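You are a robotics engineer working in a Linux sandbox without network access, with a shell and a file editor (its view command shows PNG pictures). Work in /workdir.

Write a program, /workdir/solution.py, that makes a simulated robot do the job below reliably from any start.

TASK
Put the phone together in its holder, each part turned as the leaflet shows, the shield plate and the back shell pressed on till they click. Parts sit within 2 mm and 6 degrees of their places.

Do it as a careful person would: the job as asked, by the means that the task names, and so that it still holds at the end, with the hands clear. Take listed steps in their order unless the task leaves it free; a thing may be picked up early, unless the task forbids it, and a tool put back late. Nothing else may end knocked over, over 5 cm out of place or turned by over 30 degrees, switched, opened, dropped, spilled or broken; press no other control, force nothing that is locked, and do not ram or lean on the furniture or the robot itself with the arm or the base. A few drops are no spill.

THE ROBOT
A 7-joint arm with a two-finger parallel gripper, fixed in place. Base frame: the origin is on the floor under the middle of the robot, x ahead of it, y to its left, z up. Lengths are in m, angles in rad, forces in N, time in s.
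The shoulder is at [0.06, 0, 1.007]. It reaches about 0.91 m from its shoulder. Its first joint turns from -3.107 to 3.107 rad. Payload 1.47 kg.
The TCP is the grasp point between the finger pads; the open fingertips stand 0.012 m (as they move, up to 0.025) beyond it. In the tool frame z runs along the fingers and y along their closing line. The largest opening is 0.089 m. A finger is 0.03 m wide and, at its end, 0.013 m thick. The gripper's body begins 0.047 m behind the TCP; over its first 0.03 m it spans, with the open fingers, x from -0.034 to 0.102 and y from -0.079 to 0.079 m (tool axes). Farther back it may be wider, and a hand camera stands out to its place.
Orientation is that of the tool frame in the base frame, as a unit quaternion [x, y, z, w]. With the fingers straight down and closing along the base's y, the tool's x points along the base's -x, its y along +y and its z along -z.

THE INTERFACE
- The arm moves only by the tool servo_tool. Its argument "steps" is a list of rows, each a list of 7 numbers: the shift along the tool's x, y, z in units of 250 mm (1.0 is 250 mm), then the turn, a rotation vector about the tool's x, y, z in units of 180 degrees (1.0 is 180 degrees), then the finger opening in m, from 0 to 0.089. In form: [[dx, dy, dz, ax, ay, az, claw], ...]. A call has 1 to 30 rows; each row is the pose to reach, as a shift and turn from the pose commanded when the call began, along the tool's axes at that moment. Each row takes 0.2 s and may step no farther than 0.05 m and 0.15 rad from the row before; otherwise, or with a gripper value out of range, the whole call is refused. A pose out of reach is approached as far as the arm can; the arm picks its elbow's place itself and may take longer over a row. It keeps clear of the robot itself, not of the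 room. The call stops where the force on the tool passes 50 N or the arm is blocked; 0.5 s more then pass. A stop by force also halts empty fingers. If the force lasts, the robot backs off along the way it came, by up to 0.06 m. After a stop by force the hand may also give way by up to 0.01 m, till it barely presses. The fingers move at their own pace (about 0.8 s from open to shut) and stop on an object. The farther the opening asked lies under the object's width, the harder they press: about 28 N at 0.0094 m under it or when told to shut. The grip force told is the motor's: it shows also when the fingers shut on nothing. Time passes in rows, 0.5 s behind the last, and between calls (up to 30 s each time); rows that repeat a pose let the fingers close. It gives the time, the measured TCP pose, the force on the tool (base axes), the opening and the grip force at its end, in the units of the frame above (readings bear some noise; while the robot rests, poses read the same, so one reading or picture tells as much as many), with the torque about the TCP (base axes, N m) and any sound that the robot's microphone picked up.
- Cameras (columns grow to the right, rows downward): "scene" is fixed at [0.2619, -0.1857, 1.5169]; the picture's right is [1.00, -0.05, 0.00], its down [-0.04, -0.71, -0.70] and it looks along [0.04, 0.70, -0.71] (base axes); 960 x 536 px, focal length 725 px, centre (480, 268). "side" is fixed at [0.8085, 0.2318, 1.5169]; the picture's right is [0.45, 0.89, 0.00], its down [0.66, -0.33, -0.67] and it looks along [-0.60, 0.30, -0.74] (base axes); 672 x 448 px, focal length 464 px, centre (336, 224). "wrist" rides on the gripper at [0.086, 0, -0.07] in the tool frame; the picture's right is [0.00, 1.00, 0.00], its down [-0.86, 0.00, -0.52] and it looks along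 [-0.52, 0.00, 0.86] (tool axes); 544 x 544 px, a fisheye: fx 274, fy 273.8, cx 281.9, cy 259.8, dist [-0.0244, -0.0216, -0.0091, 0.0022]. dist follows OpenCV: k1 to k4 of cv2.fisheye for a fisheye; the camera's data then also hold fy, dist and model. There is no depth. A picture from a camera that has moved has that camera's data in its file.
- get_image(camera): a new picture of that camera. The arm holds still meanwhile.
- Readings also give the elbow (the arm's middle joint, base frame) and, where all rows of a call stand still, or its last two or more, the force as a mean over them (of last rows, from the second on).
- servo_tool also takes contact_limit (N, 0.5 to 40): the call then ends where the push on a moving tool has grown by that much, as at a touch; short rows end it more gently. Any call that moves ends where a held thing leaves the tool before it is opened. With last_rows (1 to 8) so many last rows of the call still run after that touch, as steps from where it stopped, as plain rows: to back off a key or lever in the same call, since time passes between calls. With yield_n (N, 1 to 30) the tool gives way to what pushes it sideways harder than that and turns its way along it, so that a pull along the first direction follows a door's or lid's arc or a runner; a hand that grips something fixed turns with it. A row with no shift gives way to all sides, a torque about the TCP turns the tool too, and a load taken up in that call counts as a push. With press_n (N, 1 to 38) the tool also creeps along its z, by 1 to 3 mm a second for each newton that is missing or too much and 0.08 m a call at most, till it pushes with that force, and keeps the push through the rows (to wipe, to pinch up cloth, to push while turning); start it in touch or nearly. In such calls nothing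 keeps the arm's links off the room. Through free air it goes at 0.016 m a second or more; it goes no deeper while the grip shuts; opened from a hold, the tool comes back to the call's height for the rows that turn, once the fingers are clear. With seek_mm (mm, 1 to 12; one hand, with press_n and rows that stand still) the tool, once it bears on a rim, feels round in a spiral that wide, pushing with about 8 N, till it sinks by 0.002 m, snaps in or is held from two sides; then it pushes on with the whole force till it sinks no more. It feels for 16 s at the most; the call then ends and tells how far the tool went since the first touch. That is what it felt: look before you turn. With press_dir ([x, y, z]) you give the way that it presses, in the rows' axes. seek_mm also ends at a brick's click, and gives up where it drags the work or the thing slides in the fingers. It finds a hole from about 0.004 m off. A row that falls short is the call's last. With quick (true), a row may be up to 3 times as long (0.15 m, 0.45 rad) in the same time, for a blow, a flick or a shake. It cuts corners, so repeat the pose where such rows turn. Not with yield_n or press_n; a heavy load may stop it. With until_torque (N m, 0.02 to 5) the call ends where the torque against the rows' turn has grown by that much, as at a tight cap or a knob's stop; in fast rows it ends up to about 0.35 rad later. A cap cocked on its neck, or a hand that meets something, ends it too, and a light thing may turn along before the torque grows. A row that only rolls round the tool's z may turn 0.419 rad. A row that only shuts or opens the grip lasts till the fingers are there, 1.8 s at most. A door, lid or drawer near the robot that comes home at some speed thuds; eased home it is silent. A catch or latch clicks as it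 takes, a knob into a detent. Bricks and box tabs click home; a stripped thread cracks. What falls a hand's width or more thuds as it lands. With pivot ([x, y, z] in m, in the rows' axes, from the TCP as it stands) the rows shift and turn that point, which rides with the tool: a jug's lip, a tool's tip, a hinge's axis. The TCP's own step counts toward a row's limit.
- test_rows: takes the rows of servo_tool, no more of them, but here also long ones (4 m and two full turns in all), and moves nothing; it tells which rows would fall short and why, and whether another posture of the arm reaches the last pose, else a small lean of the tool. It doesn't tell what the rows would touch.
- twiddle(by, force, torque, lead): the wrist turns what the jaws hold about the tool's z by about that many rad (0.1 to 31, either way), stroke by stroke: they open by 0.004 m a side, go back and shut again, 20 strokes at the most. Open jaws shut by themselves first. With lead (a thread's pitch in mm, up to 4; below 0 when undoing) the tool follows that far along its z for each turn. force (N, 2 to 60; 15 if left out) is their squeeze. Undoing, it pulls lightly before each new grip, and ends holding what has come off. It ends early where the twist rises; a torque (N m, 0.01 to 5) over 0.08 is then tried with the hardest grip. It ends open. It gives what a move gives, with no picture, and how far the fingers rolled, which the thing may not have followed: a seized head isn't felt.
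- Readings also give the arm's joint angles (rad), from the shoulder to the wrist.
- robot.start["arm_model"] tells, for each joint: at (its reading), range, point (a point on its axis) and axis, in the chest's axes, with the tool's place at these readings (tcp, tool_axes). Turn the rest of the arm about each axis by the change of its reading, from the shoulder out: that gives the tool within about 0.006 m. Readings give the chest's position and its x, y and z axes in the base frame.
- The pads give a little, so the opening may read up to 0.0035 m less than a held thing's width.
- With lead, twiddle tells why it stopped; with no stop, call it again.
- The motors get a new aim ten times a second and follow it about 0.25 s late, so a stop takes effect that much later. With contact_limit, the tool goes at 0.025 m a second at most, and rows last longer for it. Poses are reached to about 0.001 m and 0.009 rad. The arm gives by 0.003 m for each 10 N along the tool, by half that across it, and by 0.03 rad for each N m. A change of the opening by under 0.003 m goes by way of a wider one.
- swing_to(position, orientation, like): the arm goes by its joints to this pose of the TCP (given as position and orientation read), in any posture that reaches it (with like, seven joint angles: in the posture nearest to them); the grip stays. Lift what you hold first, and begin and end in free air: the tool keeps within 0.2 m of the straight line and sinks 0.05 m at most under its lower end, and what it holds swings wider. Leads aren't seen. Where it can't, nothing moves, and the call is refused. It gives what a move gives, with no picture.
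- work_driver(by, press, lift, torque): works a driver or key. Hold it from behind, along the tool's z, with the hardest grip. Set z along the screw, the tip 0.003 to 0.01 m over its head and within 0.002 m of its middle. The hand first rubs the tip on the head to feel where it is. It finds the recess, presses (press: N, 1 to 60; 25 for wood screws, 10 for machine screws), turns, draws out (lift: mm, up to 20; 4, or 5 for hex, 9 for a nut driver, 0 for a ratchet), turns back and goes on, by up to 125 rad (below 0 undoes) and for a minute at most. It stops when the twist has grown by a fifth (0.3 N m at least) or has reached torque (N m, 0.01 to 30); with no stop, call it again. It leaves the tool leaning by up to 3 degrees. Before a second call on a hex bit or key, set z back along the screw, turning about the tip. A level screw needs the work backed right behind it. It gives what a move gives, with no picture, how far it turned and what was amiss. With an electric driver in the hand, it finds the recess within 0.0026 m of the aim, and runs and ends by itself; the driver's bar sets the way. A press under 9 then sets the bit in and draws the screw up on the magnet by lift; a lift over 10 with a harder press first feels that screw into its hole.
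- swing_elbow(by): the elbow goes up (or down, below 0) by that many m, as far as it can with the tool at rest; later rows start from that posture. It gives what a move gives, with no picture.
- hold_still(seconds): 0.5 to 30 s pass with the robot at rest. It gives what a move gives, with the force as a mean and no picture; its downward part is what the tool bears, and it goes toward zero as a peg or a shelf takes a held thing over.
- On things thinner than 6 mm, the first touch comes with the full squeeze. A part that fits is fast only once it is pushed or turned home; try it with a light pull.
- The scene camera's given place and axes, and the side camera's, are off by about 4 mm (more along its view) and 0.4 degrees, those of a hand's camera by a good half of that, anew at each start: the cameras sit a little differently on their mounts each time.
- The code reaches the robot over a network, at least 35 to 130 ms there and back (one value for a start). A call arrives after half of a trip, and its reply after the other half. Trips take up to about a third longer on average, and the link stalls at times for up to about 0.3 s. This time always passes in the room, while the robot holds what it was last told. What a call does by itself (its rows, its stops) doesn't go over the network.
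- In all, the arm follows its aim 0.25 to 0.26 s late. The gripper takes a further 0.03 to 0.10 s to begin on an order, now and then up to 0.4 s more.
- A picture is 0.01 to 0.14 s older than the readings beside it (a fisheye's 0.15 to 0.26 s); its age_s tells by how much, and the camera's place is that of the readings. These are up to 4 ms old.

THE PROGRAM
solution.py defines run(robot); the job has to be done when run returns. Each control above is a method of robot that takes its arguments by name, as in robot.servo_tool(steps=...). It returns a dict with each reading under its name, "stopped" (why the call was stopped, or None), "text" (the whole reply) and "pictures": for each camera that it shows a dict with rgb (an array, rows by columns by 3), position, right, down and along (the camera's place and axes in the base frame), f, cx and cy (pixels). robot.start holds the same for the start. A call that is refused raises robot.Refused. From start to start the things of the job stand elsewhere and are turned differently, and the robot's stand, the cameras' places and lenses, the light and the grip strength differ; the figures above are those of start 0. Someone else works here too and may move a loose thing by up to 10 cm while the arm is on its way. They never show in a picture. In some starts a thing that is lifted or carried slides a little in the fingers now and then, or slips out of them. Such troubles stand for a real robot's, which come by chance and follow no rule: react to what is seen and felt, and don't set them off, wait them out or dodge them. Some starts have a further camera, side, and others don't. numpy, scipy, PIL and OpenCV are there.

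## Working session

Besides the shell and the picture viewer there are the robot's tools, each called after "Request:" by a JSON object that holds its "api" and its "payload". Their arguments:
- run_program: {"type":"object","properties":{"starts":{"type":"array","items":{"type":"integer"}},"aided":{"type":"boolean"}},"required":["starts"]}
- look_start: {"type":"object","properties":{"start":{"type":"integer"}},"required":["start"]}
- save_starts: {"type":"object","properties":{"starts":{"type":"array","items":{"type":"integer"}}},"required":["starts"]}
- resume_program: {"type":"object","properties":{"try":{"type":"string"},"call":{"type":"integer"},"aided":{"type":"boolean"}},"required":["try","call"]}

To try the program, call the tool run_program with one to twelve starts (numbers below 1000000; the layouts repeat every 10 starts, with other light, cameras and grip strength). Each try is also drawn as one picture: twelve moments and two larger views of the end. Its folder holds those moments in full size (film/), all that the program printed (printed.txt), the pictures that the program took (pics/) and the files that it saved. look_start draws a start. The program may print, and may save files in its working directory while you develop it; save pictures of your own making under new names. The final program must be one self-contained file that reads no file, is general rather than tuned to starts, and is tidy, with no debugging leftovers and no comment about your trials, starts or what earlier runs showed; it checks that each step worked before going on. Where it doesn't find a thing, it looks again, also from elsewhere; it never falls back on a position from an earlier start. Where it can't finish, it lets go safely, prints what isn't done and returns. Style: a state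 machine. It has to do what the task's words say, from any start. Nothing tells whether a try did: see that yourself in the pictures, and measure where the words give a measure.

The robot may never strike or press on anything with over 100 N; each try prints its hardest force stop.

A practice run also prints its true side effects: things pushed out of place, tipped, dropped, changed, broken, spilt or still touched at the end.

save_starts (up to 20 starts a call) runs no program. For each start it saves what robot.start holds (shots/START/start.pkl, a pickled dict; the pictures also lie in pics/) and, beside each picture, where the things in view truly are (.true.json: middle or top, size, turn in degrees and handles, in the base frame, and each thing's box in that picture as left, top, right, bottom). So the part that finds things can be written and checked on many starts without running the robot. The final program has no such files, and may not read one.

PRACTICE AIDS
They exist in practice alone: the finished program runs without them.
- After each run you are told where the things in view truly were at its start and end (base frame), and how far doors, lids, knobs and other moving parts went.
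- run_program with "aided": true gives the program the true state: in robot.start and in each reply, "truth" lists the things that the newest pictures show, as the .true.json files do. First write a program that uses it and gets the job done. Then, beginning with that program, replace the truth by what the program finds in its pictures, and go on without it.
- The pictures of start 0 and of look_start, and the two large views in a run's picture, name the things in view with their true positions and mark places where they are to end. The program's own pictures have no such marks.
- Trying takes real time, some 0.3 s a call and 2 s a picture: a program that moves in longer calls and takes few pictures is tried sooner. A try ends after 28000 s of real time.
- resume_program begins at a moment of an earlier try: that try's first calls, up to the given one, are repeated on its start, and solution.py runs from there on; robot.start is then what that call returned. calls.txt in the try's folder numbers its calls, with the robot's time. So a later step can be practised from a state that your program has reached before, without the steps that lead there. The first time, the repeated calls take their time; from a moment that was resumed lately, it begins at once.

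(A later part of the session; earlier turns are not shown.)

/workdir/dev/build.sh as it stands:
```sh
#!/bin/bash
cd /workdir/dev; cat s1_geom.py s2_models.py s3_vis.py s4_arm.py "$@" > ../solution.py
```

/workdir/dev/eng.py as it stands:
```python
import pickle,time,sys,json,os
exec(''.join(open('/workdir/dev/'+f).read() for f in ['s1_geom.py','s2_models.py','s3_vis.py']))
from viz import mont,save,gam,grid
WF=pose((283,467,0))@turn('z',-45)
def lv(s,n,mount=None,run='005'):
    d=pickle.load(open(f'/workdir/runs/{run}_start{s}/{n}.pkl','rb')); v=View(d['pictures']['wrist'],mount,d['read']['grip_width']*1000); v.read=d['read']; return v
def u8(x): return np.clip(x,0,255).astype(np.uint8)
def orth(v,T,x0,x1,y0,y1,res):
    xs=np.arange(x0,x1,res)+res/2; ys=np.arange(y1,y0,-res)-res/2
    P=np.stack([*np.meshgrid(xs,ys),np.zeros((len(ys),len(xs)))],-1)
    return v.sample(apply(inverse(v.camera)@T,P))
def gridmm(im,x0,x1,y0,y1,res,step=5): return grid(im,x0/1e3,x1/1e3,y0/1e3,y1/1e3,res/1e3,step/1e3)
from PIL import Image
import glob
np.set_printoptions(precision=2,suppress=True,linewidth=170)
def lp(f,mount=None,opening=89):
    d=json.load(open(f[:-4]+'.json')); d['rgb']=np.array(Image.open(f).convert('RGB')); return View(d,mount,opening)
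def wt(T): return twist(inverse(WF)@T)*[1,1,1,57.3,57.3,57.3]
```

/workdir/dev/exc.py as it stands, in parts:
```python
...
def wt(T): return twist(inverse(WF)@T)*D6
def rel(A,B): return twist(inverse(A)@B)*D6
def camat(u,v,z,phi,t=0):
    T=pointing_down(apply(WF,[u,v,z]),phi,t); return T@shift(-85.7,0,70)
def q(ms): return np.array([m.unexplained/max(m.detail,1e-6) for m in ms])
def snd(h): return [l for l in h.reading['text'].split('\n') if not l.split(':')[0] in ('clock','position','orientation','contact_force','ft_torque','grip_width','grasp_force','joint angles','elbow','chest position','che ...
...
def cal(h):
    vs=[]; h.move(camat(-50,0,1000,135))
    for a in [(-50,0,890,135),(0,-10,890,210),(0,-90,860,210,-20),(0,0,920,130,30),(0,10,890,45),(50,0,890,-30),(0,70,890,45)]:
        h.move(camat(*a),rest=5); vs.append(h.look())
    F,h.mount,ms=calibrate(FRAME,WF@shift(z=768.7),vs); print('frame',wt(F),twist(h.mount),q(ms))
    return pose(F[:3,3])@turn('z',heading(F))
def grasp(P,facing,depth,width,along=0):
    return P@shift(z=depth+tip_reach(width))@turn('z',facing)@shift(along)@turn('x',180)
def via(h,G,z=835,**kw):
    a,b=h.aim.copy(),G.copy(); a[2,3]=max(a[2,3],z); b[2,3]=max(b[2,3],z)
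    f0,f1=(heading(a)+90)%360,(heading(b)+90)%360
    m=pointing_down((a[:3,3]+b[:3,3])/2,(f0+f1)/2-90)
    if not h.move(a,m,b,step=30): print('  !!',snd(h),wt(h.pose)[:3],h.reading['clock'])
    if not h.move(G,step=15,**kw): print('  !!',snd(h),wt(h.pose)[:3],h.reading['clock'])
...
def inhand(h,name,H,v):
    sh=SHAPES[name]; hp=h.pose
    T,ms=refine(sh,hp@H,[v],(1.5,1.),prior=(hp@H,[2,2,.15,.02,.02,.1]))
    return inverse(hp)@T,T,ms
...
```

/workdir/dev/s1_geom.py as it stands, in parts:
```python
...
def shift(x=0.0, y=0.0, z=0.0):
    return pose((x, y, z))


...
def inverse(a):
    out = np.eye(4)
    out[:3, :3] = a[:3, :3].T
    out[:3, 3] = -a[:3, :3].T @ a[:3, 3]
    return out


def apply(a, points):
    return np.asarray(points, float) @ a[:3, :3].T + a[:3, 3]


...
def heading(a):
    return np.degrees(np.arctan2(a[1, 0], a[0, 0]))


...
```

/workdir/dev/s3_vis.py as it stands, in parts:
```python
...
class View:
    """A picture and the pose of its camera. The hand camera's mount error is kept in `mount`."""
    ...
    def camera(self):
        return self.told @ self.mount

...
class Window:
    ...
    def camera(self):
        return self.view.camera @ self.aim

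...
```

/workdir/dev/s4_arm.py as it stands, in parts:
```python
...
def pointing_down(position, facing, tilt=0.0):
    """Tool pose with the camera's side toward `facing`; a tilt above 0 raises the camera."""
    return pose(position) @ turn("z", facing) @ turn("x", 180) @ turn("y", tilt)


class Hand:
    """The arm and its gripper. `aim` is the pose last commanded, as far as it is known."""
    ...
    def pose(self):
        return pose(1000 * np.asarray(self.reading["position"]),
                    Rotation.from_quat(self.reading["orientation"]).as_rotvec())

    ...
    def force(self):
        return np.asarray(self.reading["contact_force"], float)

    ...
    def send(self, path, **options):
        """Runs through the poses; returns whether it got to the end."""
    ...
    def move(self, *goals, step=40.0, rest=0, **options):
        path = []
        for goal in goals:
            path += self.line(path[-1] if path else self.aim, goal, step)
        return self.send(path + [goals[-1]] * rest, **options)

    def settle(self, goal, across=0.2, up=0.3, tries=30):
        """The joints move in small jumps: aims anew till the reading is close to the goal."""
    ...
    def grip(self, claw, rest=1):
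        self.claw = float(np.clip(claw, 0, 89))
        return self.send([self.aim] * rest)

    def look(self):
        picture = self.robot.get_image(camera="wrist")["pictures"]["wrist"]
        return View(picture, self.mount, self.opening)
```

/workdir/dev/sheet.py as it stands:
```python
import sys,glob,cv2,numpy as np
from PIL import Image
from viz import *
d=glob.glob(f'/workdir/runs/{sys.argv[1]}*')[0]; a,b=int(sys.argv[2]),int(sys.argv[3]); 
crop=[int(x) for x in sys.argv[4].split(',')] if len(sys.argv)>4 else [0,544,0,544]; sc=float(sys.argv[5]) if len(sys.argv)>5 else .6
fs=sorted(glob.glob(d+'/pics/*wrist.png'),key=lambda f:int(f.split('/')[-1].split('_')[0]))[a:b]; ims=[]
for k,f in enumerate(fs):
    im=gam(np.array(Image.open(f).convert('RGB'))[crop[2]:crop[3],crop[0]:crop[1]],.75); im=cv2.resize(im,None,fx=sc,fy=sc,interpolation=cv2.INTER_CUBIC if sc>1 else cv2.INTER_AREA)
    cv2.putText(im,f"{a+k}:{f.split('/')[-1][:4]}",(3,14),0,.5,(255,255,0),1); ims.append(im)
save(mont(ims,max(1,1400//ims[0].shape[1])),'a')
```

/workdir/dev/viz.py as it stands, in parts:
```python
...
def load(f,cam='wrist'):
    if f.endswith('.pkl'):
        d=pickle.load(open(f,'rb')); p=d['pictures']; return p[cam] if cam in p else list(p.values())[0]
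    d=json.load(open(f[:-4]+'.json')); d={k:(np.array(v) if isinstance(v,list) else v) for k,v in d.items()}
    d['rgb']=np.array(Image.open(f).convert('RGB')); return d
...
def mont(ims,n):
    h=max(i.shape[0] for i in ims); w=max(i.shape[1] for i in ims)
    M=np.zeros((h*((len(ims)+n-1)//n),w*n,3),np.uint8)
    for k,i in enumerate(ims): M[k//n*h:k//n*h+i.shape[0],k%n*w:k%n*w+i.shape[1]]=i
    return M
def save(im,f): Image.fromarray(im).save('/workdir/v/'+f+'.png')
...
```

View /workdir/start0/pics/000_scene.png

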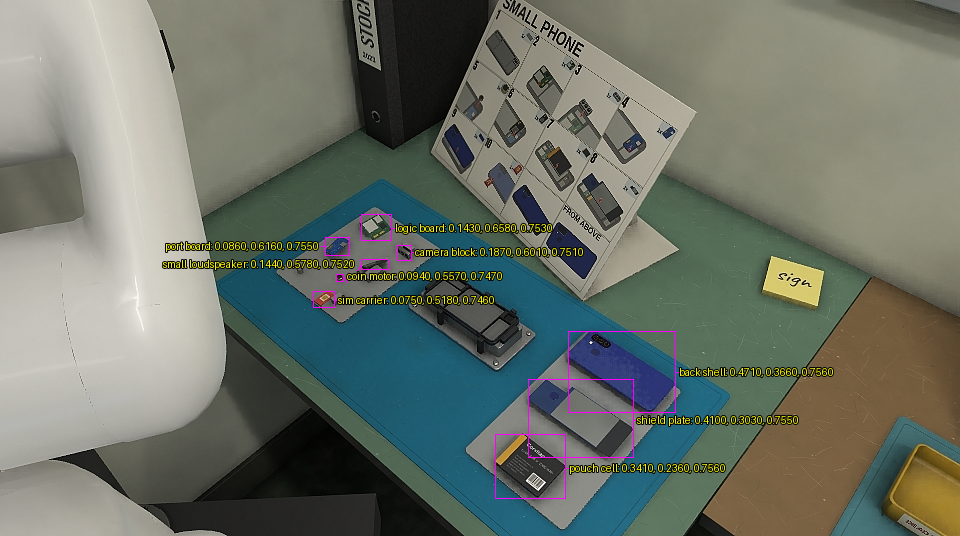

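View /workdir/v/l2.png

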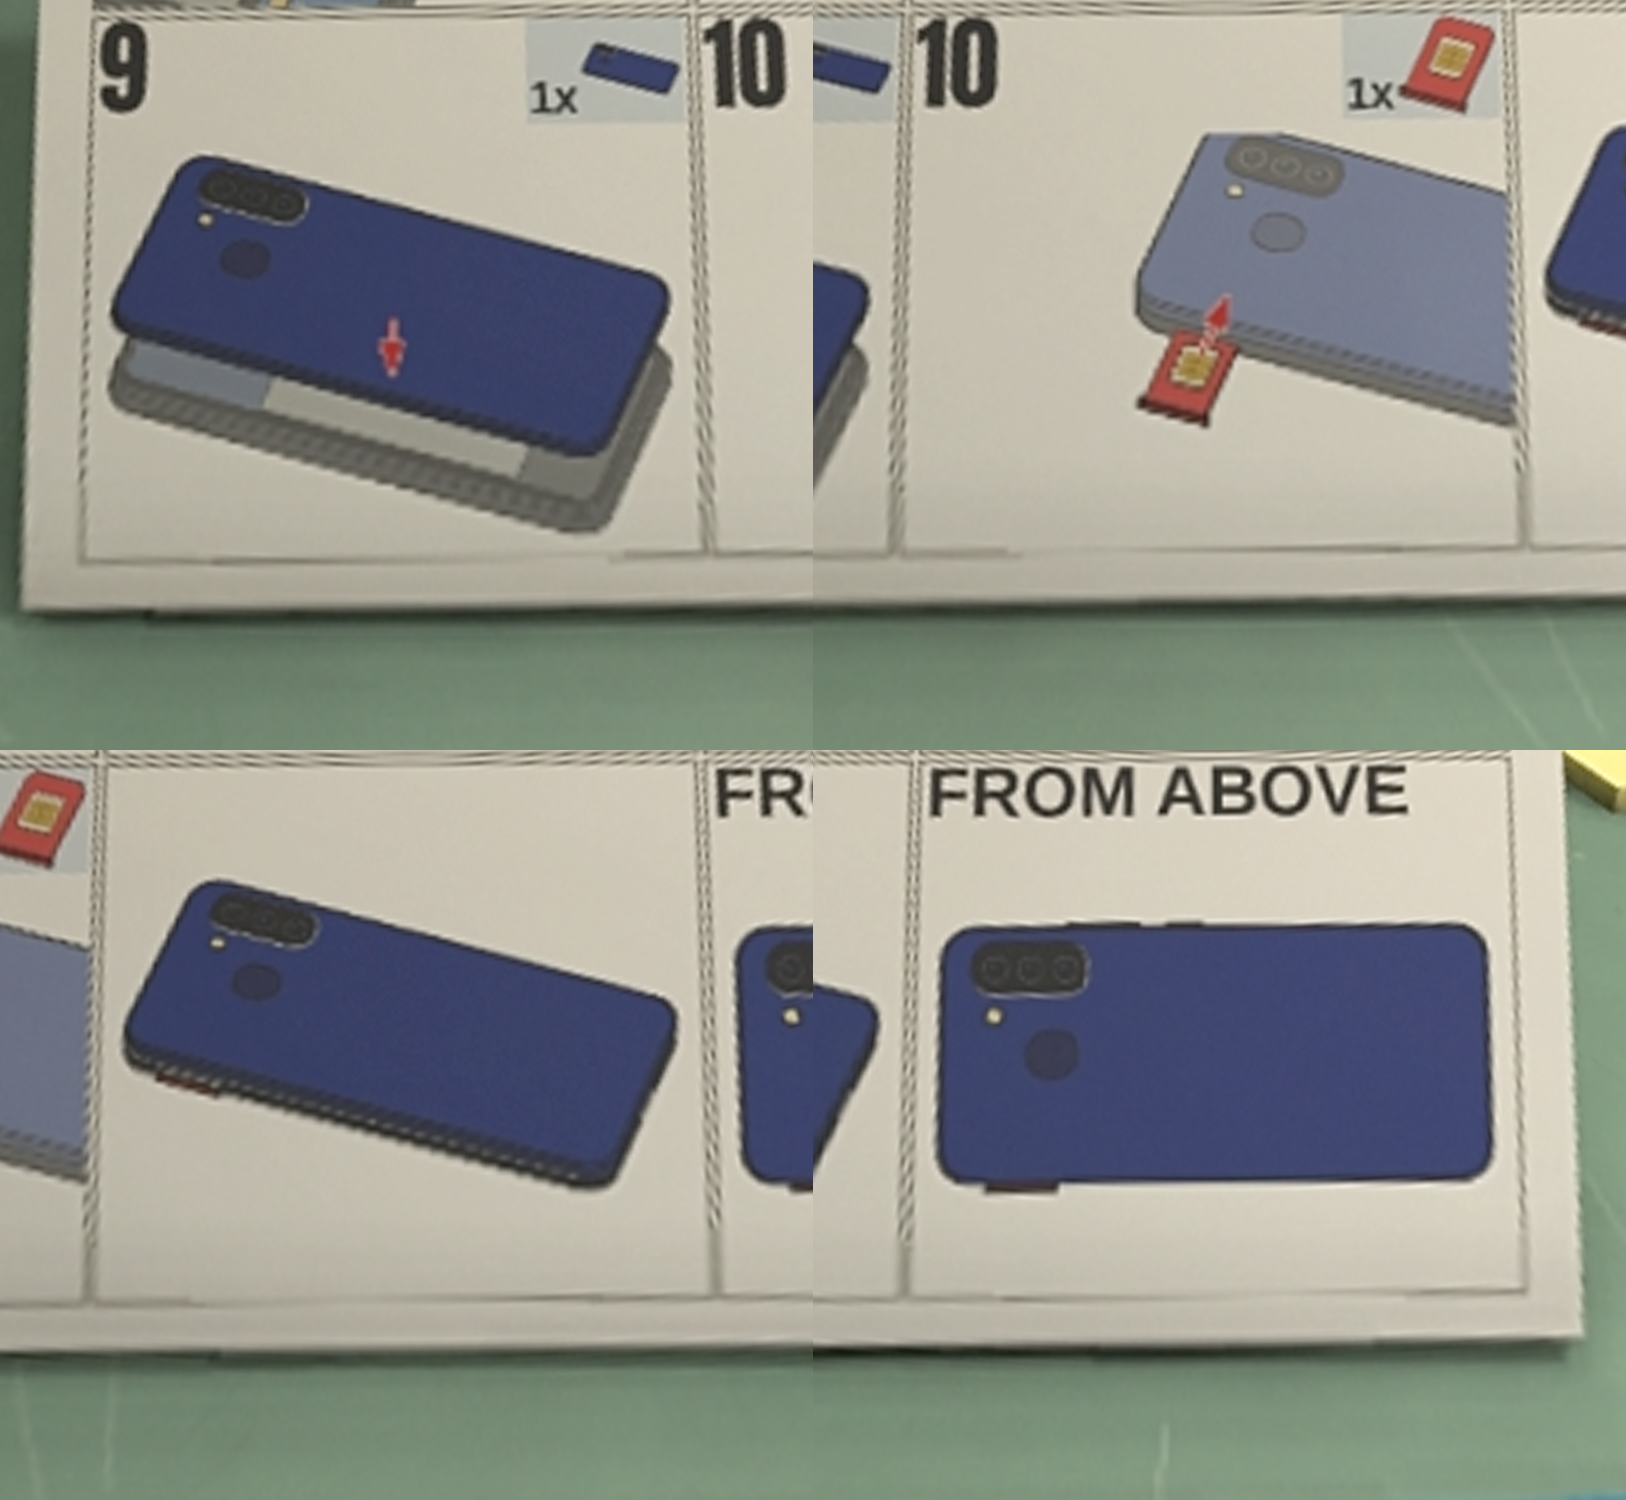

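View /workdir/runs/020_start42/pics/485_wrist.png

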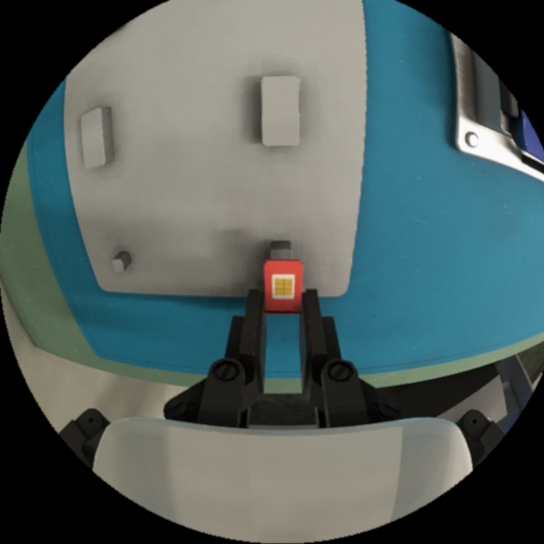

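```bash
cd /workdir && cat > dev/ex16.py <<'E'
def run(robot):
    h=Hand(robot); F,h.mount=pickle.load(open('/workdir/runs/018_start42/cal.pkl','rb')); H=pickle.load(open('/workdir/runs/020_start42/H.pkl','rb'))
    h.claw=16.7-5; print(wt(F))
    def G(v,z,u=-46):
        S=F@shift(u,v-13.49,z-1.2); g=S@inverse(H); g2=pointing_down(g[:3,3],heading(g)); g2[:3,3]+=(S@[0,13.49,1.2,1]-g2@H@[0,13.49,1.2,1])[:3]; return g2
    def tip(): return apply(inverse(F)@h.pose@H,[0,13.49,1.2])
    via(h,G(-36,12),z=812,rest=5); v=h.look(); H2,T,ms=inhand(h,'sim',H,v); print('hand',rel(H,H2),q(ms))
    h.move(G(-33,3),step=3)
    for z in (2.5,2.0,1.5,1.0,.5,0):
        h.move(G(-32,z),step=2); ok=h.settle(G(-32,z),.25,.15,25); print('z',z,ok,tip())
        a=h.aim.copy(); hit=False
        for d in (1,2,3,4,5,6,7):
            h.send([shift(*(F[:3,1]*d))@a]*2); f=h.force@F[:3,:3]; print('   ',d,tip(),f)
            if f[1]<-2.0: hit=True; break
        if not hit: h.look(); break
        h.send([a]*4); v=h.look(); H2,T,ms=inhand(h,'sim',H,v); print('hand',rel(H,H2),q(ms))
E
dev/build.sh exc.py ex16.py
```

```text
(no output)
```

Request:
{"api": "resume_program", "payload": {"try": "020_start42", "call": 439}}

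```text
start 42: the program ran to its end; ended at 501 s after 18 calls; force stops 0; side effects: ph sim is still touched; picture: runs/021_start42/film.png
truly, at the start (base frame, m): logic board middle [0.134, 0.672, 0.755], turned -45.0 degrees; camera block middle [0.131, 0.603, 0.748], turned -73.0 degrees; port board middle [0.082, 0.62, 0.755], turned -45.0 degrees; coin motor middle [0.094, 0.578, 0.747], turned -44.0 degrees; small loudspeaker middle [0.143, 0.56, 0.755], turned -45.0 degrees; pouch cell middle [0.346, 0.234, 0.756], turned -48.0 degrees; sim carrier middle [0.057, 0.545, 0.746], turned -47.0 degrees; shield plate middle [0.403, 0.307, 0.755], turned -53.0 degrees; back shell middle [0.473, 0.359, 0.756], turned -45.0 degrees; empty phone frame middle [0.283, 0.467, 0.772], turned -45.0 degrees; leaflet middle [0.396, 0.708, 0.873], turned -47.0 degrees
truly, at the end (base frame, m): sim carrier middle [0.223, 0.472, 0.772], turned -44.0 degrees; shield plate middle [0.283, 0.467, 0.776], turned -45.0 degrees; back shell middle [0.283, 0.467, 0.776], turned -45.0 degrees; empty phone frame middle [0.283, 0.467, 0.773], turned -45.0 degrees; leaflet middle [0.396, 0.708, 0.873], turned -47.0 degrees
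[ -0.19  -0.25 768.72   0.     0.     0.12]
hand [-0.36  0.05  0.04 -0.66  0.31  1.75] [0.36]
z 2.5 True [-45.81 -32.09   2.38]
    1 [-45.24 -30.96   2.38] [0.5  0.92 0.9 ]
    2 [-45.17 -29.75   2.48] [-0.22 -1.34  0.  ]
    3 [-45.87 -29.05   2.08] [0.21 0.49 0.3 ]
    4 [-45.31 -28.2    2.38] [ 0.14 -0.28  0.3 ]
    5 [-45.45 -28.2    2.58] [0.   0.28 0.5 ]
    6 [-45.44 -26.64   2.48] [-0.21  0.5   0.1 ]
    7 [-45.65 -25.3    3.08] [-0.49  0.07 -0.5 ]
```

```bash
cd /workdir/dev && python sheet.py 021_start42 0 5 180,380,150,380 3 && ls ../runs/021_start42/film ../runs/021_start42/pics
```

```text
../runs/021_start42/film:
00_346s.png
01_366s.png
02_366s.png
03_385s.png
04_406s.png
05_428s.png
06_428s.png
07_451s.png
08_475s.png
09_501s.png
10_501s.png
11_501s.png

../runs/021_start42/pics:
486_wrist.json
486_wrist.png
489_wrist.json
489_wrist.png
505_wrist.json
505_wrist.png
```

View /workdir/v/a.png

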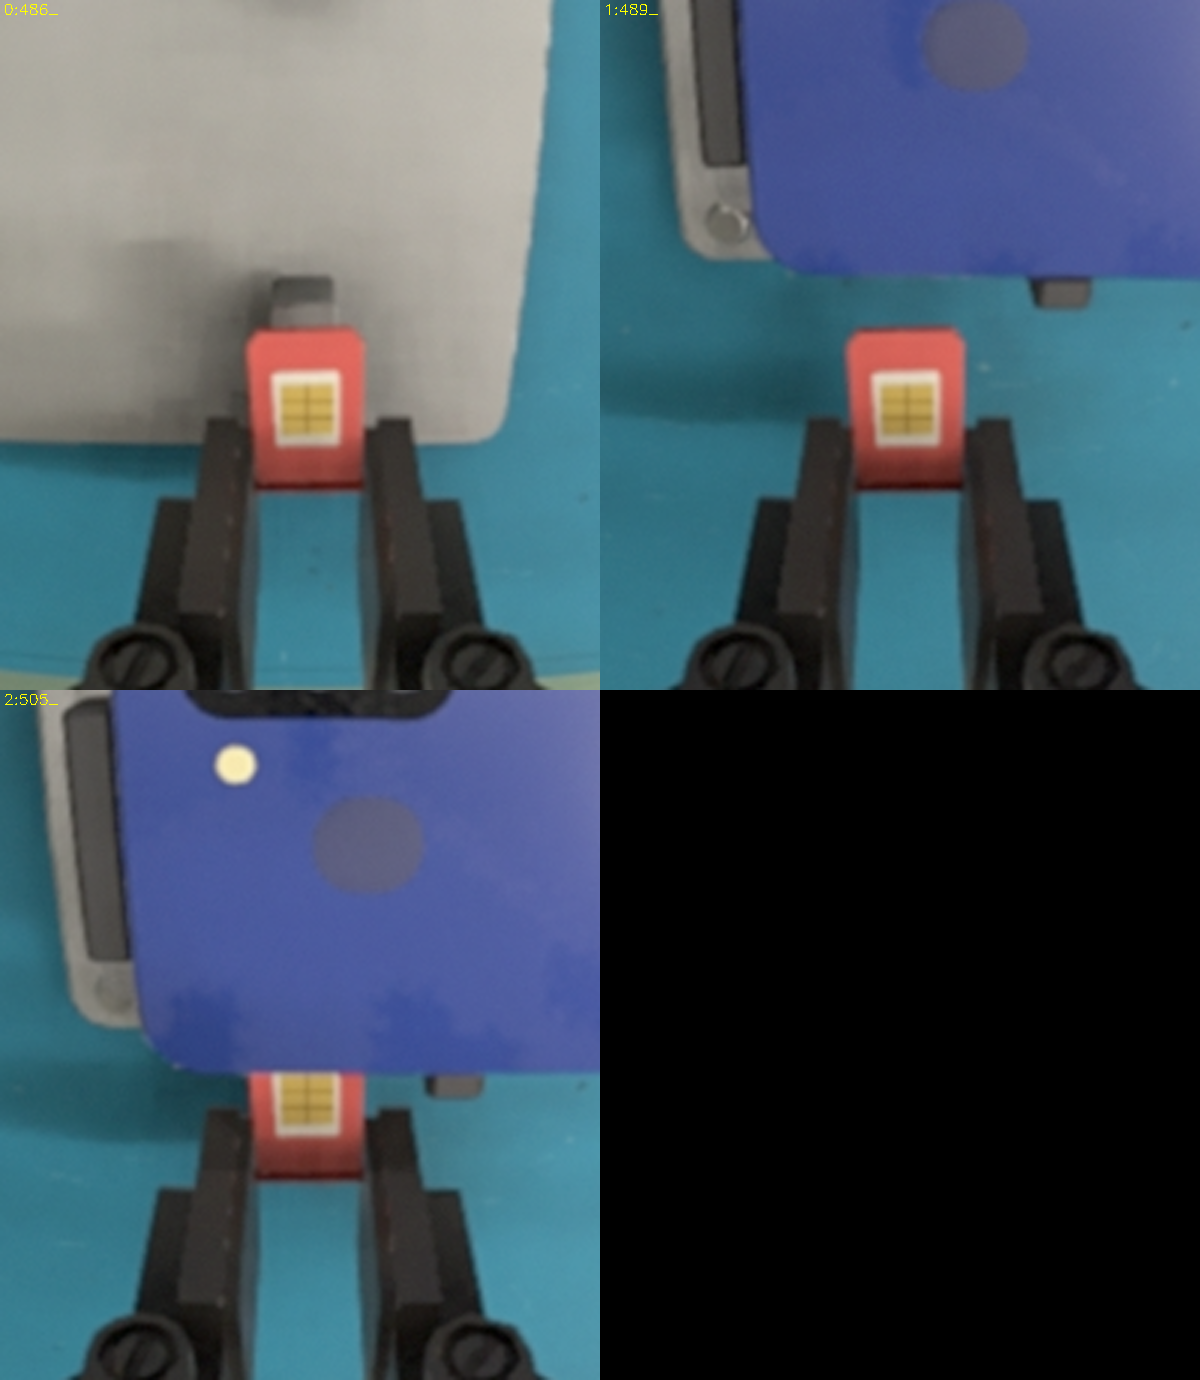

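```bash
cd /workdir && cat > dev/ex16.py <<'E'
def run(robot):
    h=Hand(robot); F,h.mount=pickle.load(open('/workdir/runs/018_start42/cal.pkl','rb')); H=pickle.load(open('/workdir/runs/020_start42/H.pkl','rb'))
    h.claw=16.7-5
    def G(v,z,u=-46):
        S=F@shift(u,v-13.49,z-1.2); g=S@inverse(H); g2=pointing_down(g[:3,3],heading(g)); g2[:3,3]+=(S@[0,13.49,1.2,1]-g2@H@[0,13.49,1.2,1])[:3]; return g2
    def tip(): return apply(inverse(F)@h.pose@H,[0,13.49,1.2])
    via(h,G(-40,12),z=812,rest=5); v=h.look(); H2,T,ms=inhand(h,'sim',H,v); print('hand',rel(H,H2),q(ms))
    h.move(G(-33,3),step=3)
    for z,u in ((2,-46),(3,-46),(1.5,-46),(3.5,-46),(2.5,-47),(2.5,-45),(2.5,-48),(2.5,-44),(1,-46),(4,-46),(.5,-46),(4.5,-46)):
        h.move(G(-32,z,u),step=2); ok=h.settle(G(-32,z,u),.25,.15,25); print('z',z,u,ok,tip())
        a=h.aim.copy(); hit=False
        for d in (2,3,4,5,6):
            h.send([shift(*(F[:3,1]*d))@a]*2); f=h.force@F[:3,:3]
            if d in (3,6) or f[1]<-2.5: print('   ',d,tip(),f)
            if f[1]<-2.5: hit=True; break
        h.send([a]); h.move(G(-40,3),rest=4); v=h.look(); H2,T,ms=inhand(h,'sim',H,v); print('      hand',rel(H,H2),q(ms))
E
dev/build.sh exc.py ex16.py
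```

```text
(no output)
```

Request:
{"api": "resume_program", "payload": {"try": "020_start42", "call": 439}}

```text
start 42: the program ran to its end; ended at 766 s after 319 calls; force stops 0; side effects: ph sim is still touched; picture: runs/022_start42/film.png
truly, at the start (base frame, m): logic board middle [0.134, 0.672, 0.755], turned -45.0 degrees; camera block middle [0.131, 0.603, 0.748], turned -73.0 degrees; port board middle [0.082, 0.62, 0.755], turned -45.0 degrees; coin motor middle [0.094, 0.578, 0.747], turned -44.0 degrees; small loudspeaker middle [0.143, 0.56, 0.755], turned -45.0 degrees; pouch cell middle [0.346, 0.234, 0.756], turned -48.0 degrees; sim carrier middle [0.057, 0.545, 0.746], turned -47.0 degrees; shield plate middle [0.403, 0.307, 0.755], turned -53.0 degrees; back shell middle [0.473, 0.359, 0.756], turned -45.0 degrees; empty phone frame middle [0.283, 0.467, 0.772], turned -45.0 degrees; leaflet middle [0.396, 0.708, 0.873], turned -47.0 degrees
truly, at the end (base frame, m): sim carrier middle [0.212, 0.463, 0.771], turned -44.0 degrees; back shell middle [0.283, 0.467, 0.776], turned -45.0 degrees; empty phone frame middle [0.283, 0.467, 0.772], turned -45.0 degrees; leaflet middle [0.396, 0.708, 0.873], turned -47.0 degrees
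hand [-0.16  0.68  0.01 -0.41  0.37  1.75] [0.37]
z 2 -46 True [-46.14 -32.26   1.95]
    3 [-46.16 -27.58   1.98] [ 0.21 -0.35 -0.2 ]
    6 [-45.94 -24.26   2.48] [-0.   -0.28  0.  ]
      hand [ 0.08  0.29  0.03 -0.27  0.18  1.63] [0.34]
z 3 -46 True [-45.82 -32.04   2.88]
    3 [-46.8  -28.78   2.58] [-0.71  0.43 -0.4 ]
    6 [-46.35 -26.61   2.75] [ 2.4  -1.28 -1.  ]
      hand [-0.1   0.5   0.02 -0.15  0.25  1.66] [0.34]
z 1.5 -46 True [-46.35 -31.86   1.15]
    3 [-46.17 -28.23   1.61] [-0.42  0.    0.7 ]
    6 [-45.45 -26.11   1.71] [-0.35 -0.35  0.8 ]
      hand [-0.15 -0.12  0.04  0.1   0.09  1.69] [0.33]
z 3.5 -46 False [-46.46 -32.41   3.4 ]
    3 [-45.75 -30.43   4.3 ] [0.   0.42 0.5 ]
    5 [-45.65 -29.81   3.77] [-0.43 -4.81  0.6 ]
      hand [-0.27  0.06  0.02  0.18  0.12  1.48] [0.33]
z 2.5 -47 True [-46.49 -32.35   2.22]
    3 [-46.56 -29.02   2.22] [0.99 0.56 0.6 ]
    6 [-45.49 -26.27   2.92] [ 0.   0.  -0.5]
      hand [-0.1   0.39  0.02  0.26  0.11  1.39] [0.34]
z 2.5 -45 True [-45.16 -32.14   2.57]
    3 [-44.8  -29.81   2.57] [-0.85 -1.41 -0.1 ]
    6 [-45.64 -25.85   2.27] [-0.21 -0.35 -0.6 ]
      hand [-0.24 -0.02  0.03  0.08  0.12  1.48] [0.33]
z 2.5 -48 False [-48.12 -31.21   3.18]
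    3 [-46.83 -29.84   3.39] [ 0.49 -4.03  0.5 ]
      hand [-0.29  0.08  0.02  0.16  0.09  1.46] [0.33]
z 2.5 -44 True [-44.4  -32.41   2.5 ]
    3 [-44.31 -29.75   3.23] [-0.21  0.35 -0.9 ]
    4 [-44.35 -29.67   2.71] [ 0.49 -2.76  0.  ]
      hand [-0.13  0.06  0.01  0.25  0.16  1.48] [0.34]
z 1 -46 False [-45.9  -31.62   0.52]
    3 [-45.11 -29.85   0.72] [-0.14 -1.27  0.  ]
    4 [-45.18 -29.85   0.27] [ 0.2  -3.89  0.4 ]
      hand [-0.32  0.41  0.01  0.34  0.14  1.4 ] [0.34]
z 4 -46 True [-45.85 -31.71   4.08]
    3 [-45.44 -29.76   3.52] [-0.43 -3.53 -0.3 ]
      hand [-0.35 -0.48  0.03  0.    0.04  1.47] [0.34]
z 0.5 -46 False [-46.26 -31.26   0.18]
    3 [-46.27 -27.76  -0.39] [0.64 0.07 0.  ]
    6 [-45.13 -26.34   0.81] [-0.64  0.07 -0.6 ]
      hand [-0.35  0.18  0.02  0.22  0.13  1.51] [0.34]
z 4.5 -46 True [-46.05 -31.9    4.48]
    3 [-46.32 -29.45   4.01] [ 0.56 -1.84  1.4 ]
    4 [-46.29 -29.42   4.02] [ 0.35 -3.04 -0.3 ]
      hand [-0.32 -0.21  0.03  0.05  0.08  1.49] [0.33]
```

```bash
cd /workdir
cat > dev/ex16.py <<'E'
def run(robot):
    h=Hand(robot); F,h.mount=pickle.load(open('/workdir/runs/018_start42/cal.pkl','rb')); H=pickle.load(open('/workdir/runs/020_start42/H.pkl','rb'))
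    h.claw=16.7-5
    def G(v,z,u=-45.8):
        S=F@shift(u,v-13.49,z-1.2); g=S@inverse(H); g2=pointing_down(g[:3,3],heading(g)); g2[:3,3]+=(S@[0,13.49,1.2,1]-g2@H@[0,13.49,1.2,1])[:3]; return g2
    def tip(): return apply(inverse(F)@h.pose@H,[0,13.49,1.2])
    via(h,G(-40,12),z=812,rest=5); v=h.look(); H2,T,ms=inhand(h,'sim',H,v); print('hand',rel(H,H2),q(ms)); H=H2
    h.move(G(-33,3),step=3)
    z=2.3
    h.move(G(-31.5,z),step=2); ok=h.settle(G(-31.5,z),.25,.2,25); print('z',z,ok,tip())
    a=h.aim.copy(); hit=False
    for d in range(2,15,2):
        h.send([shift(*(F[:3,1]*(d-1)))@a,shift(*(F[:3,1]*d))@a]); f=h.force@F[:3,:3]
        print('   ',d,tip(),f,h.reading.get('heard'))
        if f[1]<-2.5: hit=True; break
    a=h.aim.copy()
    for dz in (-1,-2,0):
        h.send([shift(z=dz)@a]*6); print('down',dz,tip(),h.force@F[:3,:3],snd(h))
    h.look(); h.grip(21,2); h.move(shift(*(F[:3,1]*-14))@h.aim,step=4,rest=4); h.look(); h.grip(0,2)
    def P(v): return grasp(F@shift(-45.8,v-15,0),90,-1.5,0)
    h.move(P(-48),step=4)
    for v in np.arange(-46,-27,1.):
        h.send([P(v)]*2); f=h.force@F[:3,:3]; print('  push',v,apply(inverse(F)@h.pose,[15,0,24.6]),f,h.reading.get('heard'))
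        if f[1]<-8: break
    h.move(P(-40),step=4); h.claw=89; h.move(shift(z=40)@P(-45),rest=4); h.look()
    via(h,camat(-46,-45,860,135),rest=5); h.look()
    via(h,camat(-46,-110,850,225,-20),rest=5); h.look()
    via(h,camat(-46,-110,840,135,30),rest=5); h.look()
E
dev/build.sh exc.py ex16.py
```

```text
(no output)
```

Request:
{"api": "resume_program", "payload": {"try": "020_start42", "call": 439}}

```text
start 42: the program ran to its end; ended at 559 s after 65 calls; force stops 1, the hardest at 65 N; side effects: none; picture: runs/023_start42/film.png
truly, at the start (base frame, m): logic board middle [0.134, 0.672, 0.755], turned -45.0 degrees; camera block middle [0.131, 0.603, 0.748], turned -73.0 degrees; port board middle [0.082, 0.62, 0.755], turned -45.0 degrees; coin motor middle [0.094, 0.578, 0.747], turned -44.0 degrees; small loudspeaker middle [0.143, 0.56, 0.755], turned -45.0 degrees; pouch cell middle [0.346, 0.234, 0.756], turned -48.0 degrees; sim carrier middle [0.057, 0.545, 0.746], turned -47.0 degrees; shield plate middle [0.403, 0.307, 0.755], turned -53.0 degrees; back shell middle [0.473, 0.359, 0.756], turned -45.0 degrees; empty phone frame middle [0.283, 0.467, 0.772], turned -45.0 degrees; leaflet middle [0.396, 0.708, 0.873], turned -47.0 degrees
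truly, at the end (base frame, m): sim carrier middle [0.215, 0.462, 0.747], turned -37.0 degrees; back shell middle [0.283, 0.467, 0.776], turned -45.0 degrees; empty phone frame middle [0.283, 0.467, 0.772], turned -45.0 degrees; leaflet middle [0.396, 0.708, 0.873], turned -47.0 degrees
hand [-0.11  0.65  0.01 -0.4   0.37  1.71] [0.37]
z 2.3 True [-46.05 -31.32   2.29]
    2 [-45.27 -30.68   2.19] [ 0.35  0.64 -1.1 ] None
    4 [-45.6  -29.1    0.69] [ 0.78 -1.2  -0.4 ] None
    6 [-45.68 -29.     0.8 ] [ 0.56 -4.53 -0.6 ] None
down -1 [-45.96 -29.     0.3 ] [ 0.06 -6.86  1.2 ] ['mean force: [-3.74, -4.89, 1.52]']
down -2 [-46.17 -28.86  -1.  ] [-0.16 -7.35  1.7 ] ['mean force: [-5.13, -5.31, 1.36]']
down 0 [-46.31 -28.86  -0.86] [ 0.9  -8.42 -1.5 ] ['mean force: [-4.85, -5.65, -1.01]']
  push -46.0 [-45.8  -46.55  -1.44] [-0.57 -0.71 -0.7 ] None
  push -45.0 [-45.73 -45.06  -1.54] [0.64 0.07 0.  ] None
  push -44.0 [-45.02 -44.36  -1.54] [-0.43 -0.56  0.5 ] None
  push -43.0 [-45.8  -43.72  -2.64] [-0.28  0.28 -1.2 ] None
  push -42.0 [-45.86 -42.52  -1.64] [ 0.5   0.07 -0.6 ] None
  push -41.0 [-45.86 -42.52  -1.64] [-0.07  0.5  -0.2 ] None
  push -40.0 [-46.   -40.82  -1.64] [-0.21 -1.06  0.5 ] None
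  push -39.0 [-46.99 -40.39  -1.34] [ 0.21 -0.5   0.3 ] None
  push -38.0 [-46.7  -38.7   -1.64] [0.   0.28 0.3 ] None
  push -37.0 [-46.7  -38.84  -1.64] [0.99 0.7  0.8 ] None
  push -36.0 [-46.98 -37.28  -1.44] [-0.14 -0.42 -0.6 ] None
  push -35.0 [-45.5  -35.94  -1.34] [-0.35 -0.21  0.7 ] None
  push -34.0 [-46.41 -35.16  -1.54] [-0.21  0.21 -0.8 ] None
  push -33.0 [-46.2  -33.82  -1.44] [0.07 0.35 0.3 ] None
  push -32.0 [-47.05 -33.25  -1.44] [0.21 0.21 0.3 ] None
  push -31.0 [-46.76 -31.56  -1.54] [ 0.78 -0.21 -0.2 ] None
  push -30.0 [-45.98 -30.92  -1.84] [-0.57 -0.28 -1.1 ] None
  push -29.0 [-46.25 -29.76  -1.56] [-1.35 -2.75  1.  ] None
  push -28.0 [-46.22 -29.69  -1.6 ] [ 0.13 -4.38  1.4 ] None
  !! ['stops so far: 1, the hardest at 65 N', 'stopped in row 8: the force on the tool passed its limit at 65 N (the readings are from after the stop); the commanded pose is now the measured one'] [  -7.42 -109.25  760.  ] 558.8
```

```bash
cd /workdir && cat > dev/ex16.py <<'E'
def run(robot):
    h=Hand(robot); F,h.mount=pickle.load(open('/workdir/runs/018_start42/cal.pkl','rb')); H=pickle.load(open('/workdir/runs/020_start42/H.pkl','rb'))
    h.claw=16.7-5
    def G(v,z,u=-45.8):
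        S=F@shift(u,v-13.49,z-1.2); g=S@inverse(H); g2=pointing_down(g[:3,3],heading(g)); g2[:3,3]+=(S@[0,13.49,1.2,1]-g2@H@[0,13.49,1.2,1])[:3]; return g2
    def tip(): return apply(inverse(F)@h.pose@H,[0,13.49,1.2])
    via(h,G(-40,12),z=812,rest=5); v=h.look(); H2,T,ms=inhand(h,'sim',H,v); print('hand',rel(H,H2),q(ms)); H=H2
    h.move(G(-33,3),step=3)
    z=2.1
    for k in range(6):
        ok=h.settle(G(-31.,z),.35,.3,25); print('z',z,ok,tip())
        a=h.aim.copy()
        h.send([shift(*(F[:3,1]*3.5))@a]); f=h.force@F[:3,:3]; print('  ',tip(),f)
        if tip()[1]>-28.3 and f[1]>-2: break
        h.send([a])
    for d in range(12):
        t=tip(); e=np.array([-45.8-t[0],0,z-t[2]])*.5; e[1]=min(2,-16.5-t[1])
        if e[1]<.5: break
        h.send([shift(*(F[:3,:3]@e))@h.aim]); f=h.force@F[:3,:3]
        print('   ',d,tip(),f,h.reading.get('heard'))
        if f[1]<-4: break
    a=h.aim.copy()
    for dz in (0,-1.5,0):
        h.send([shift(z=dz)@a]*6); print('down',dz,tip(),h.force@F[:3,:3],snd(h))
    h.look(); h.grip(21,2); h.move(shift(*(F[:3,1]*-14))@h.aim,step=4,rest=4); h.look(); h.grip(0,2)
    def P(v): return grasp(F@shift(-45.8,v-15,0),90,-1.5,0)
    h.move(P(-48),step=4)
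    for v in np.arange(-46,-27,1.):
        h.send([P(v)]*2); f=h.force@F[:3,:3]; print('  push',v,apply(inverse(F)@h.pose,[15,0,24.6]),f,h.reading.get('heard'))
        if f[1]<-8: break
    h.move(P(-40),step=4); h.claw=89; h.move(shift(z=40)@P(-45),rest=4); h.look()
    via(h,camat(-46,-45,880,135),rest=5); h.look()
    via(h,camat(-46,-110,880,225,-20),rest=5); h.look()
    via(h,camat(-46,-60,880,225),rest=5); h.look()
E
dev/build.sh exc.py ex16.py
```

```text
(no output)
```

Request:
{"api": "resume_program", "payload": {"try": "020_start42", "call": 439}}

```text
start 42: the program ran to its end; ended at 554 s after 65 calls; force stops 0; side effects: none; picture: runs/024_start42/film.png
truly, at the start (base frame, m): logic board middle [0.134, 0.672, 0.755], turned -45.0 degrees; camera block middle [0.131, 0.603, 0.748], turned -73.0 degrees; port board middle [0.082, 0.62, 0.755], turned -45.0 degrees; coin motor middle [0.094, 0.578, 0.747], turned -44.0 degrees; small loudspeaker middle [0.143, 0.56, 0.755], turned -45.0 degrees; pouch cell middle [0.346, 0.234, 0.756], turned -48.0 degrees; sim carrier middle [0.057, 0.545, 0.746], turned -47.0 degrees; shield plate middle [0.403, 0.307, 0.755], turned -53.0 degrees; back shell middle [0.473, 0.359, 0.756], turned -45.0 degrees; empty phone frame middle [0.283, 0.467, 0.772], turned -45.0 degrees; leaflet middle [0.396, 0.708, 0.873], turned -47.0 degrees
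truly, at the end (base frame, m): sim carrier middle [0.237, 0.487, 0.771], turned -45.0 degrees; back shell middle [0.283, 0.467, 0.776], turned -45.0 degrees; empty phone frame middle [0.283, 0.467, 0.772], turned -45.0 degrees; leaflet middle [0.396, 0.708, 0.873], turned -47.0 degrees
hand [-0.06  0.55  0.01 -0.4   0.42  1.68] [0.37]
z 2.1 True [-45.37 -31.16   2.39]
   [-44.58 -27.84   2.49] [-0.64 -0.78  0.3 ]
    0 [-45.07 -25.22   2.49] [-0.35 -0.35 -0.3 ] None
    1 [-45.92 -23.09   1.69] [ 0.49 -0.07  0.1 ] None
    2 [-46.06 -21.26   2.09] [0.57 0.56 0.9 ] None
    3 [-45.41 -18.92   1.89] [0.14 1.13 0.  ] None
    4 [-45.55 -17.23   1.89] [ 0.35  0.64 -1.1 ] None
    5 [-45.69 -17.37   1.89] [ 0.35  0.35 -0.6 ] None
    6 [-46.12 -16.52   1.89] [0.35 0.35 0.  ] None
down 0 [-46.19 -16.45   1.89] [ 1.06 -0.07 -0.1 ] ['mean force: [0.19, -0.23, -0.04]']
down -1.5 [-46.13 -15.34   1.89] [ 0.99 -1.27  2.8 ] ['mean force: [-0.06, -0.51, 2.45]']
down 0 [-46.11 -15.39   1.89] [-0.   -0.57  0.7 ] ['mean force: [-0.29, -0.03, 0.84]']
  push -46.0 [-45.64 -47.3   -1.66] [-0.14  0.14  0.5 ] None
  push -45.0 [-45.78 -46.03  -1.56] [-0.49  0.21 -0.4 ] None
  push -44.0 [-45.22 -45.32  -1.66] [-0.57 -0.71 -0.1 ] None
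  push -43.0 [-46.27 -44.12  -2.66] [-0.71  0.14  0.5 ] None
  push -42.0 [-46.27 -42.7   -1.56] [ 0.85 -0.43  0.1 ] None
  push -41.0 [-46.27 -42.7   -1.56] [ 0.21 -0.64  0.1 ] None
  push -40.0 [-46.48 -40.79  -0.56] [-0.14  0.28  0.  ] None
  push -39.0 [-47.26 -40.02  -1.36] [0.22 1.48 0.3 ] None
  push -38.0 [-47.18 -40.09  -1.36] [-0.21 -0.35 -0.4 ] None
  push -37.0 [-47.11 -38.88  -1.56] [-0.07  0.35 -0.8 ] None
  push -36.0 [-47.18 -36.97  -1.66] [ 0.14 -0.28 -0.5 ] None
  push -35.0 [-46.46 -36.41  -0.56] [ 0.21 -0.35 -1.3 ] None
  push -34.0 [-45.75 -35.56  -1.56] [-1.06  0.36 -0.2 ] None
  push -33.0 [-46.54 -34.64  -1.26] [ 0.14 -0.57 -0.2 ] None
  push -32.0 [-46.75 -33.02  -1.46] [-0.   -0.14 -0.4 ] None
  push -31.0 [-46.32 -31.74  -1.36] [ 0.71  0.71 -0.2 ] None
  push -30.0 [-45.68 -31.39  -1.46] [-0.21 -0.78 -0.3 ] None
  push -29.0 [-45.77 -31.38  -1.74] [ 1.26 -3.68  0.6 ] None
  push -28.0 [-45.93 -31.28  -1.97] [-0.58 -5.51  2.7 ] None
```

```bash
cd /workdir
cd dev && export OMP_NUM_THREADS=1 OPENBLAS_NUM_THREADS=1 && cat > t11.py <<'E'
from eng import *
C=pickle.load(open('cal.pkl','rb')); print(type(C), (C[0] if 0 in C else list(C)[:3]))
for n in ['o0']+[f'a{k}' for k in range(8)]+[f'b{k}' for k in range(6)]:
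    v=lv(0,n); print(n,apply(inverse(WF),v.camera[:3,3]),v.camera[:3,2]@WF[:3,:3])
E
python t11.py
```

```text
<class 'dict'> (array([[  0.71,   0.71,   0.  , 282.65],
       [ -0.71,   0.71,  -0.  , 466.64],
       [ -0.  ,   0.  ,   1.  , 767.96],
       [  0.  ,   0.  ,   0.  ,   1.  ]]), array([[ 1.  , -0.  ,  0.  , -0.94],
       [ 0.  ,  1.  , -0.  ,  2.58],
       [-0.  ,  0.  ,  1.  , -2.  ],
       [ 0.  ,  0.  ,  0.  ,  1.  ]]))
o0 [  -0.49  -30.62 1078.  ] [ 0.2  -0.   -0.98]
a0 [-210.01  -30.97  949.9 ] [ 0.01 -0.28 -0.96]
a1 [-209.66   29.77  869.6 ] [-0.   -0.52 -0.86]
a2 [-208.38  -50.7   870.8 ] [-0.   -0.52 -0.86]
a3 [-207.11   89.31  869.3 ] [-0.   -0.52 -0.86]
a4 [-289.7   -30.76  869.6 ] [ 0.52  0.   -0.85]
a5 [-209.73    0.14  867.9 ] [ 0.52  0.   -0.85]
a6 [-210.29  -90.09  869.6 ] [ 0.22  0.47 -0.85]
a7 [-210.36  -30.76  929.2 ] [ 0.22  0.47 -0.85]
b0 [201.6  -27.93 947.5 ] [ 0.28 -0.   -0.96]
b1 [189.08  48.79 869.  ] [ 0.52  0.   -0.85]
b2 [191.2  -40.31 868.3 ] [ 0.52  0.   -0.85]
b3 [ 189.93 -121.2   870.7 ] [ 0.52  0.   -0.85]
b4 [120.7  -29.49 871.1 ] [ 0.52 -0.   -0.85]
b5 [200.18  29.34 869.8 ] [ 0.13 -0.5  -0.86]
```

```bash
cd /workdir/dev && export OMP_NUM_THREADS=1 OPENBLAS_NUM_THREADS=1 && cat > t11.py <<'E'
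from eng import *
C=pickle.load(open('cal.pkl','rb'))
ims=[]
for s in range(10):
    v=lv(s,'a7',C[s][1]); im,ok=orth(v,WF@shift(z=750),-300,-120,-140,90,.65); ims.append(u8(im))
save(mont(ims,5),'a')
ims=[]
for s in range(10):
    d=pickle.load(open(f'/workdir/shots/{s}/start.pkl','rb'))
    for c in ('scene','wrist'):
        v=View(d['pictures'][c],None,89 if c=='wrist' else None); im,ok=orth(v,shift(z=742),-150,750,0,900,3.3); ims.append(u8(im*ok[...,None]))
save(mont(ims,5),'b')
E
python t11.py
```

```text
(no output)
```

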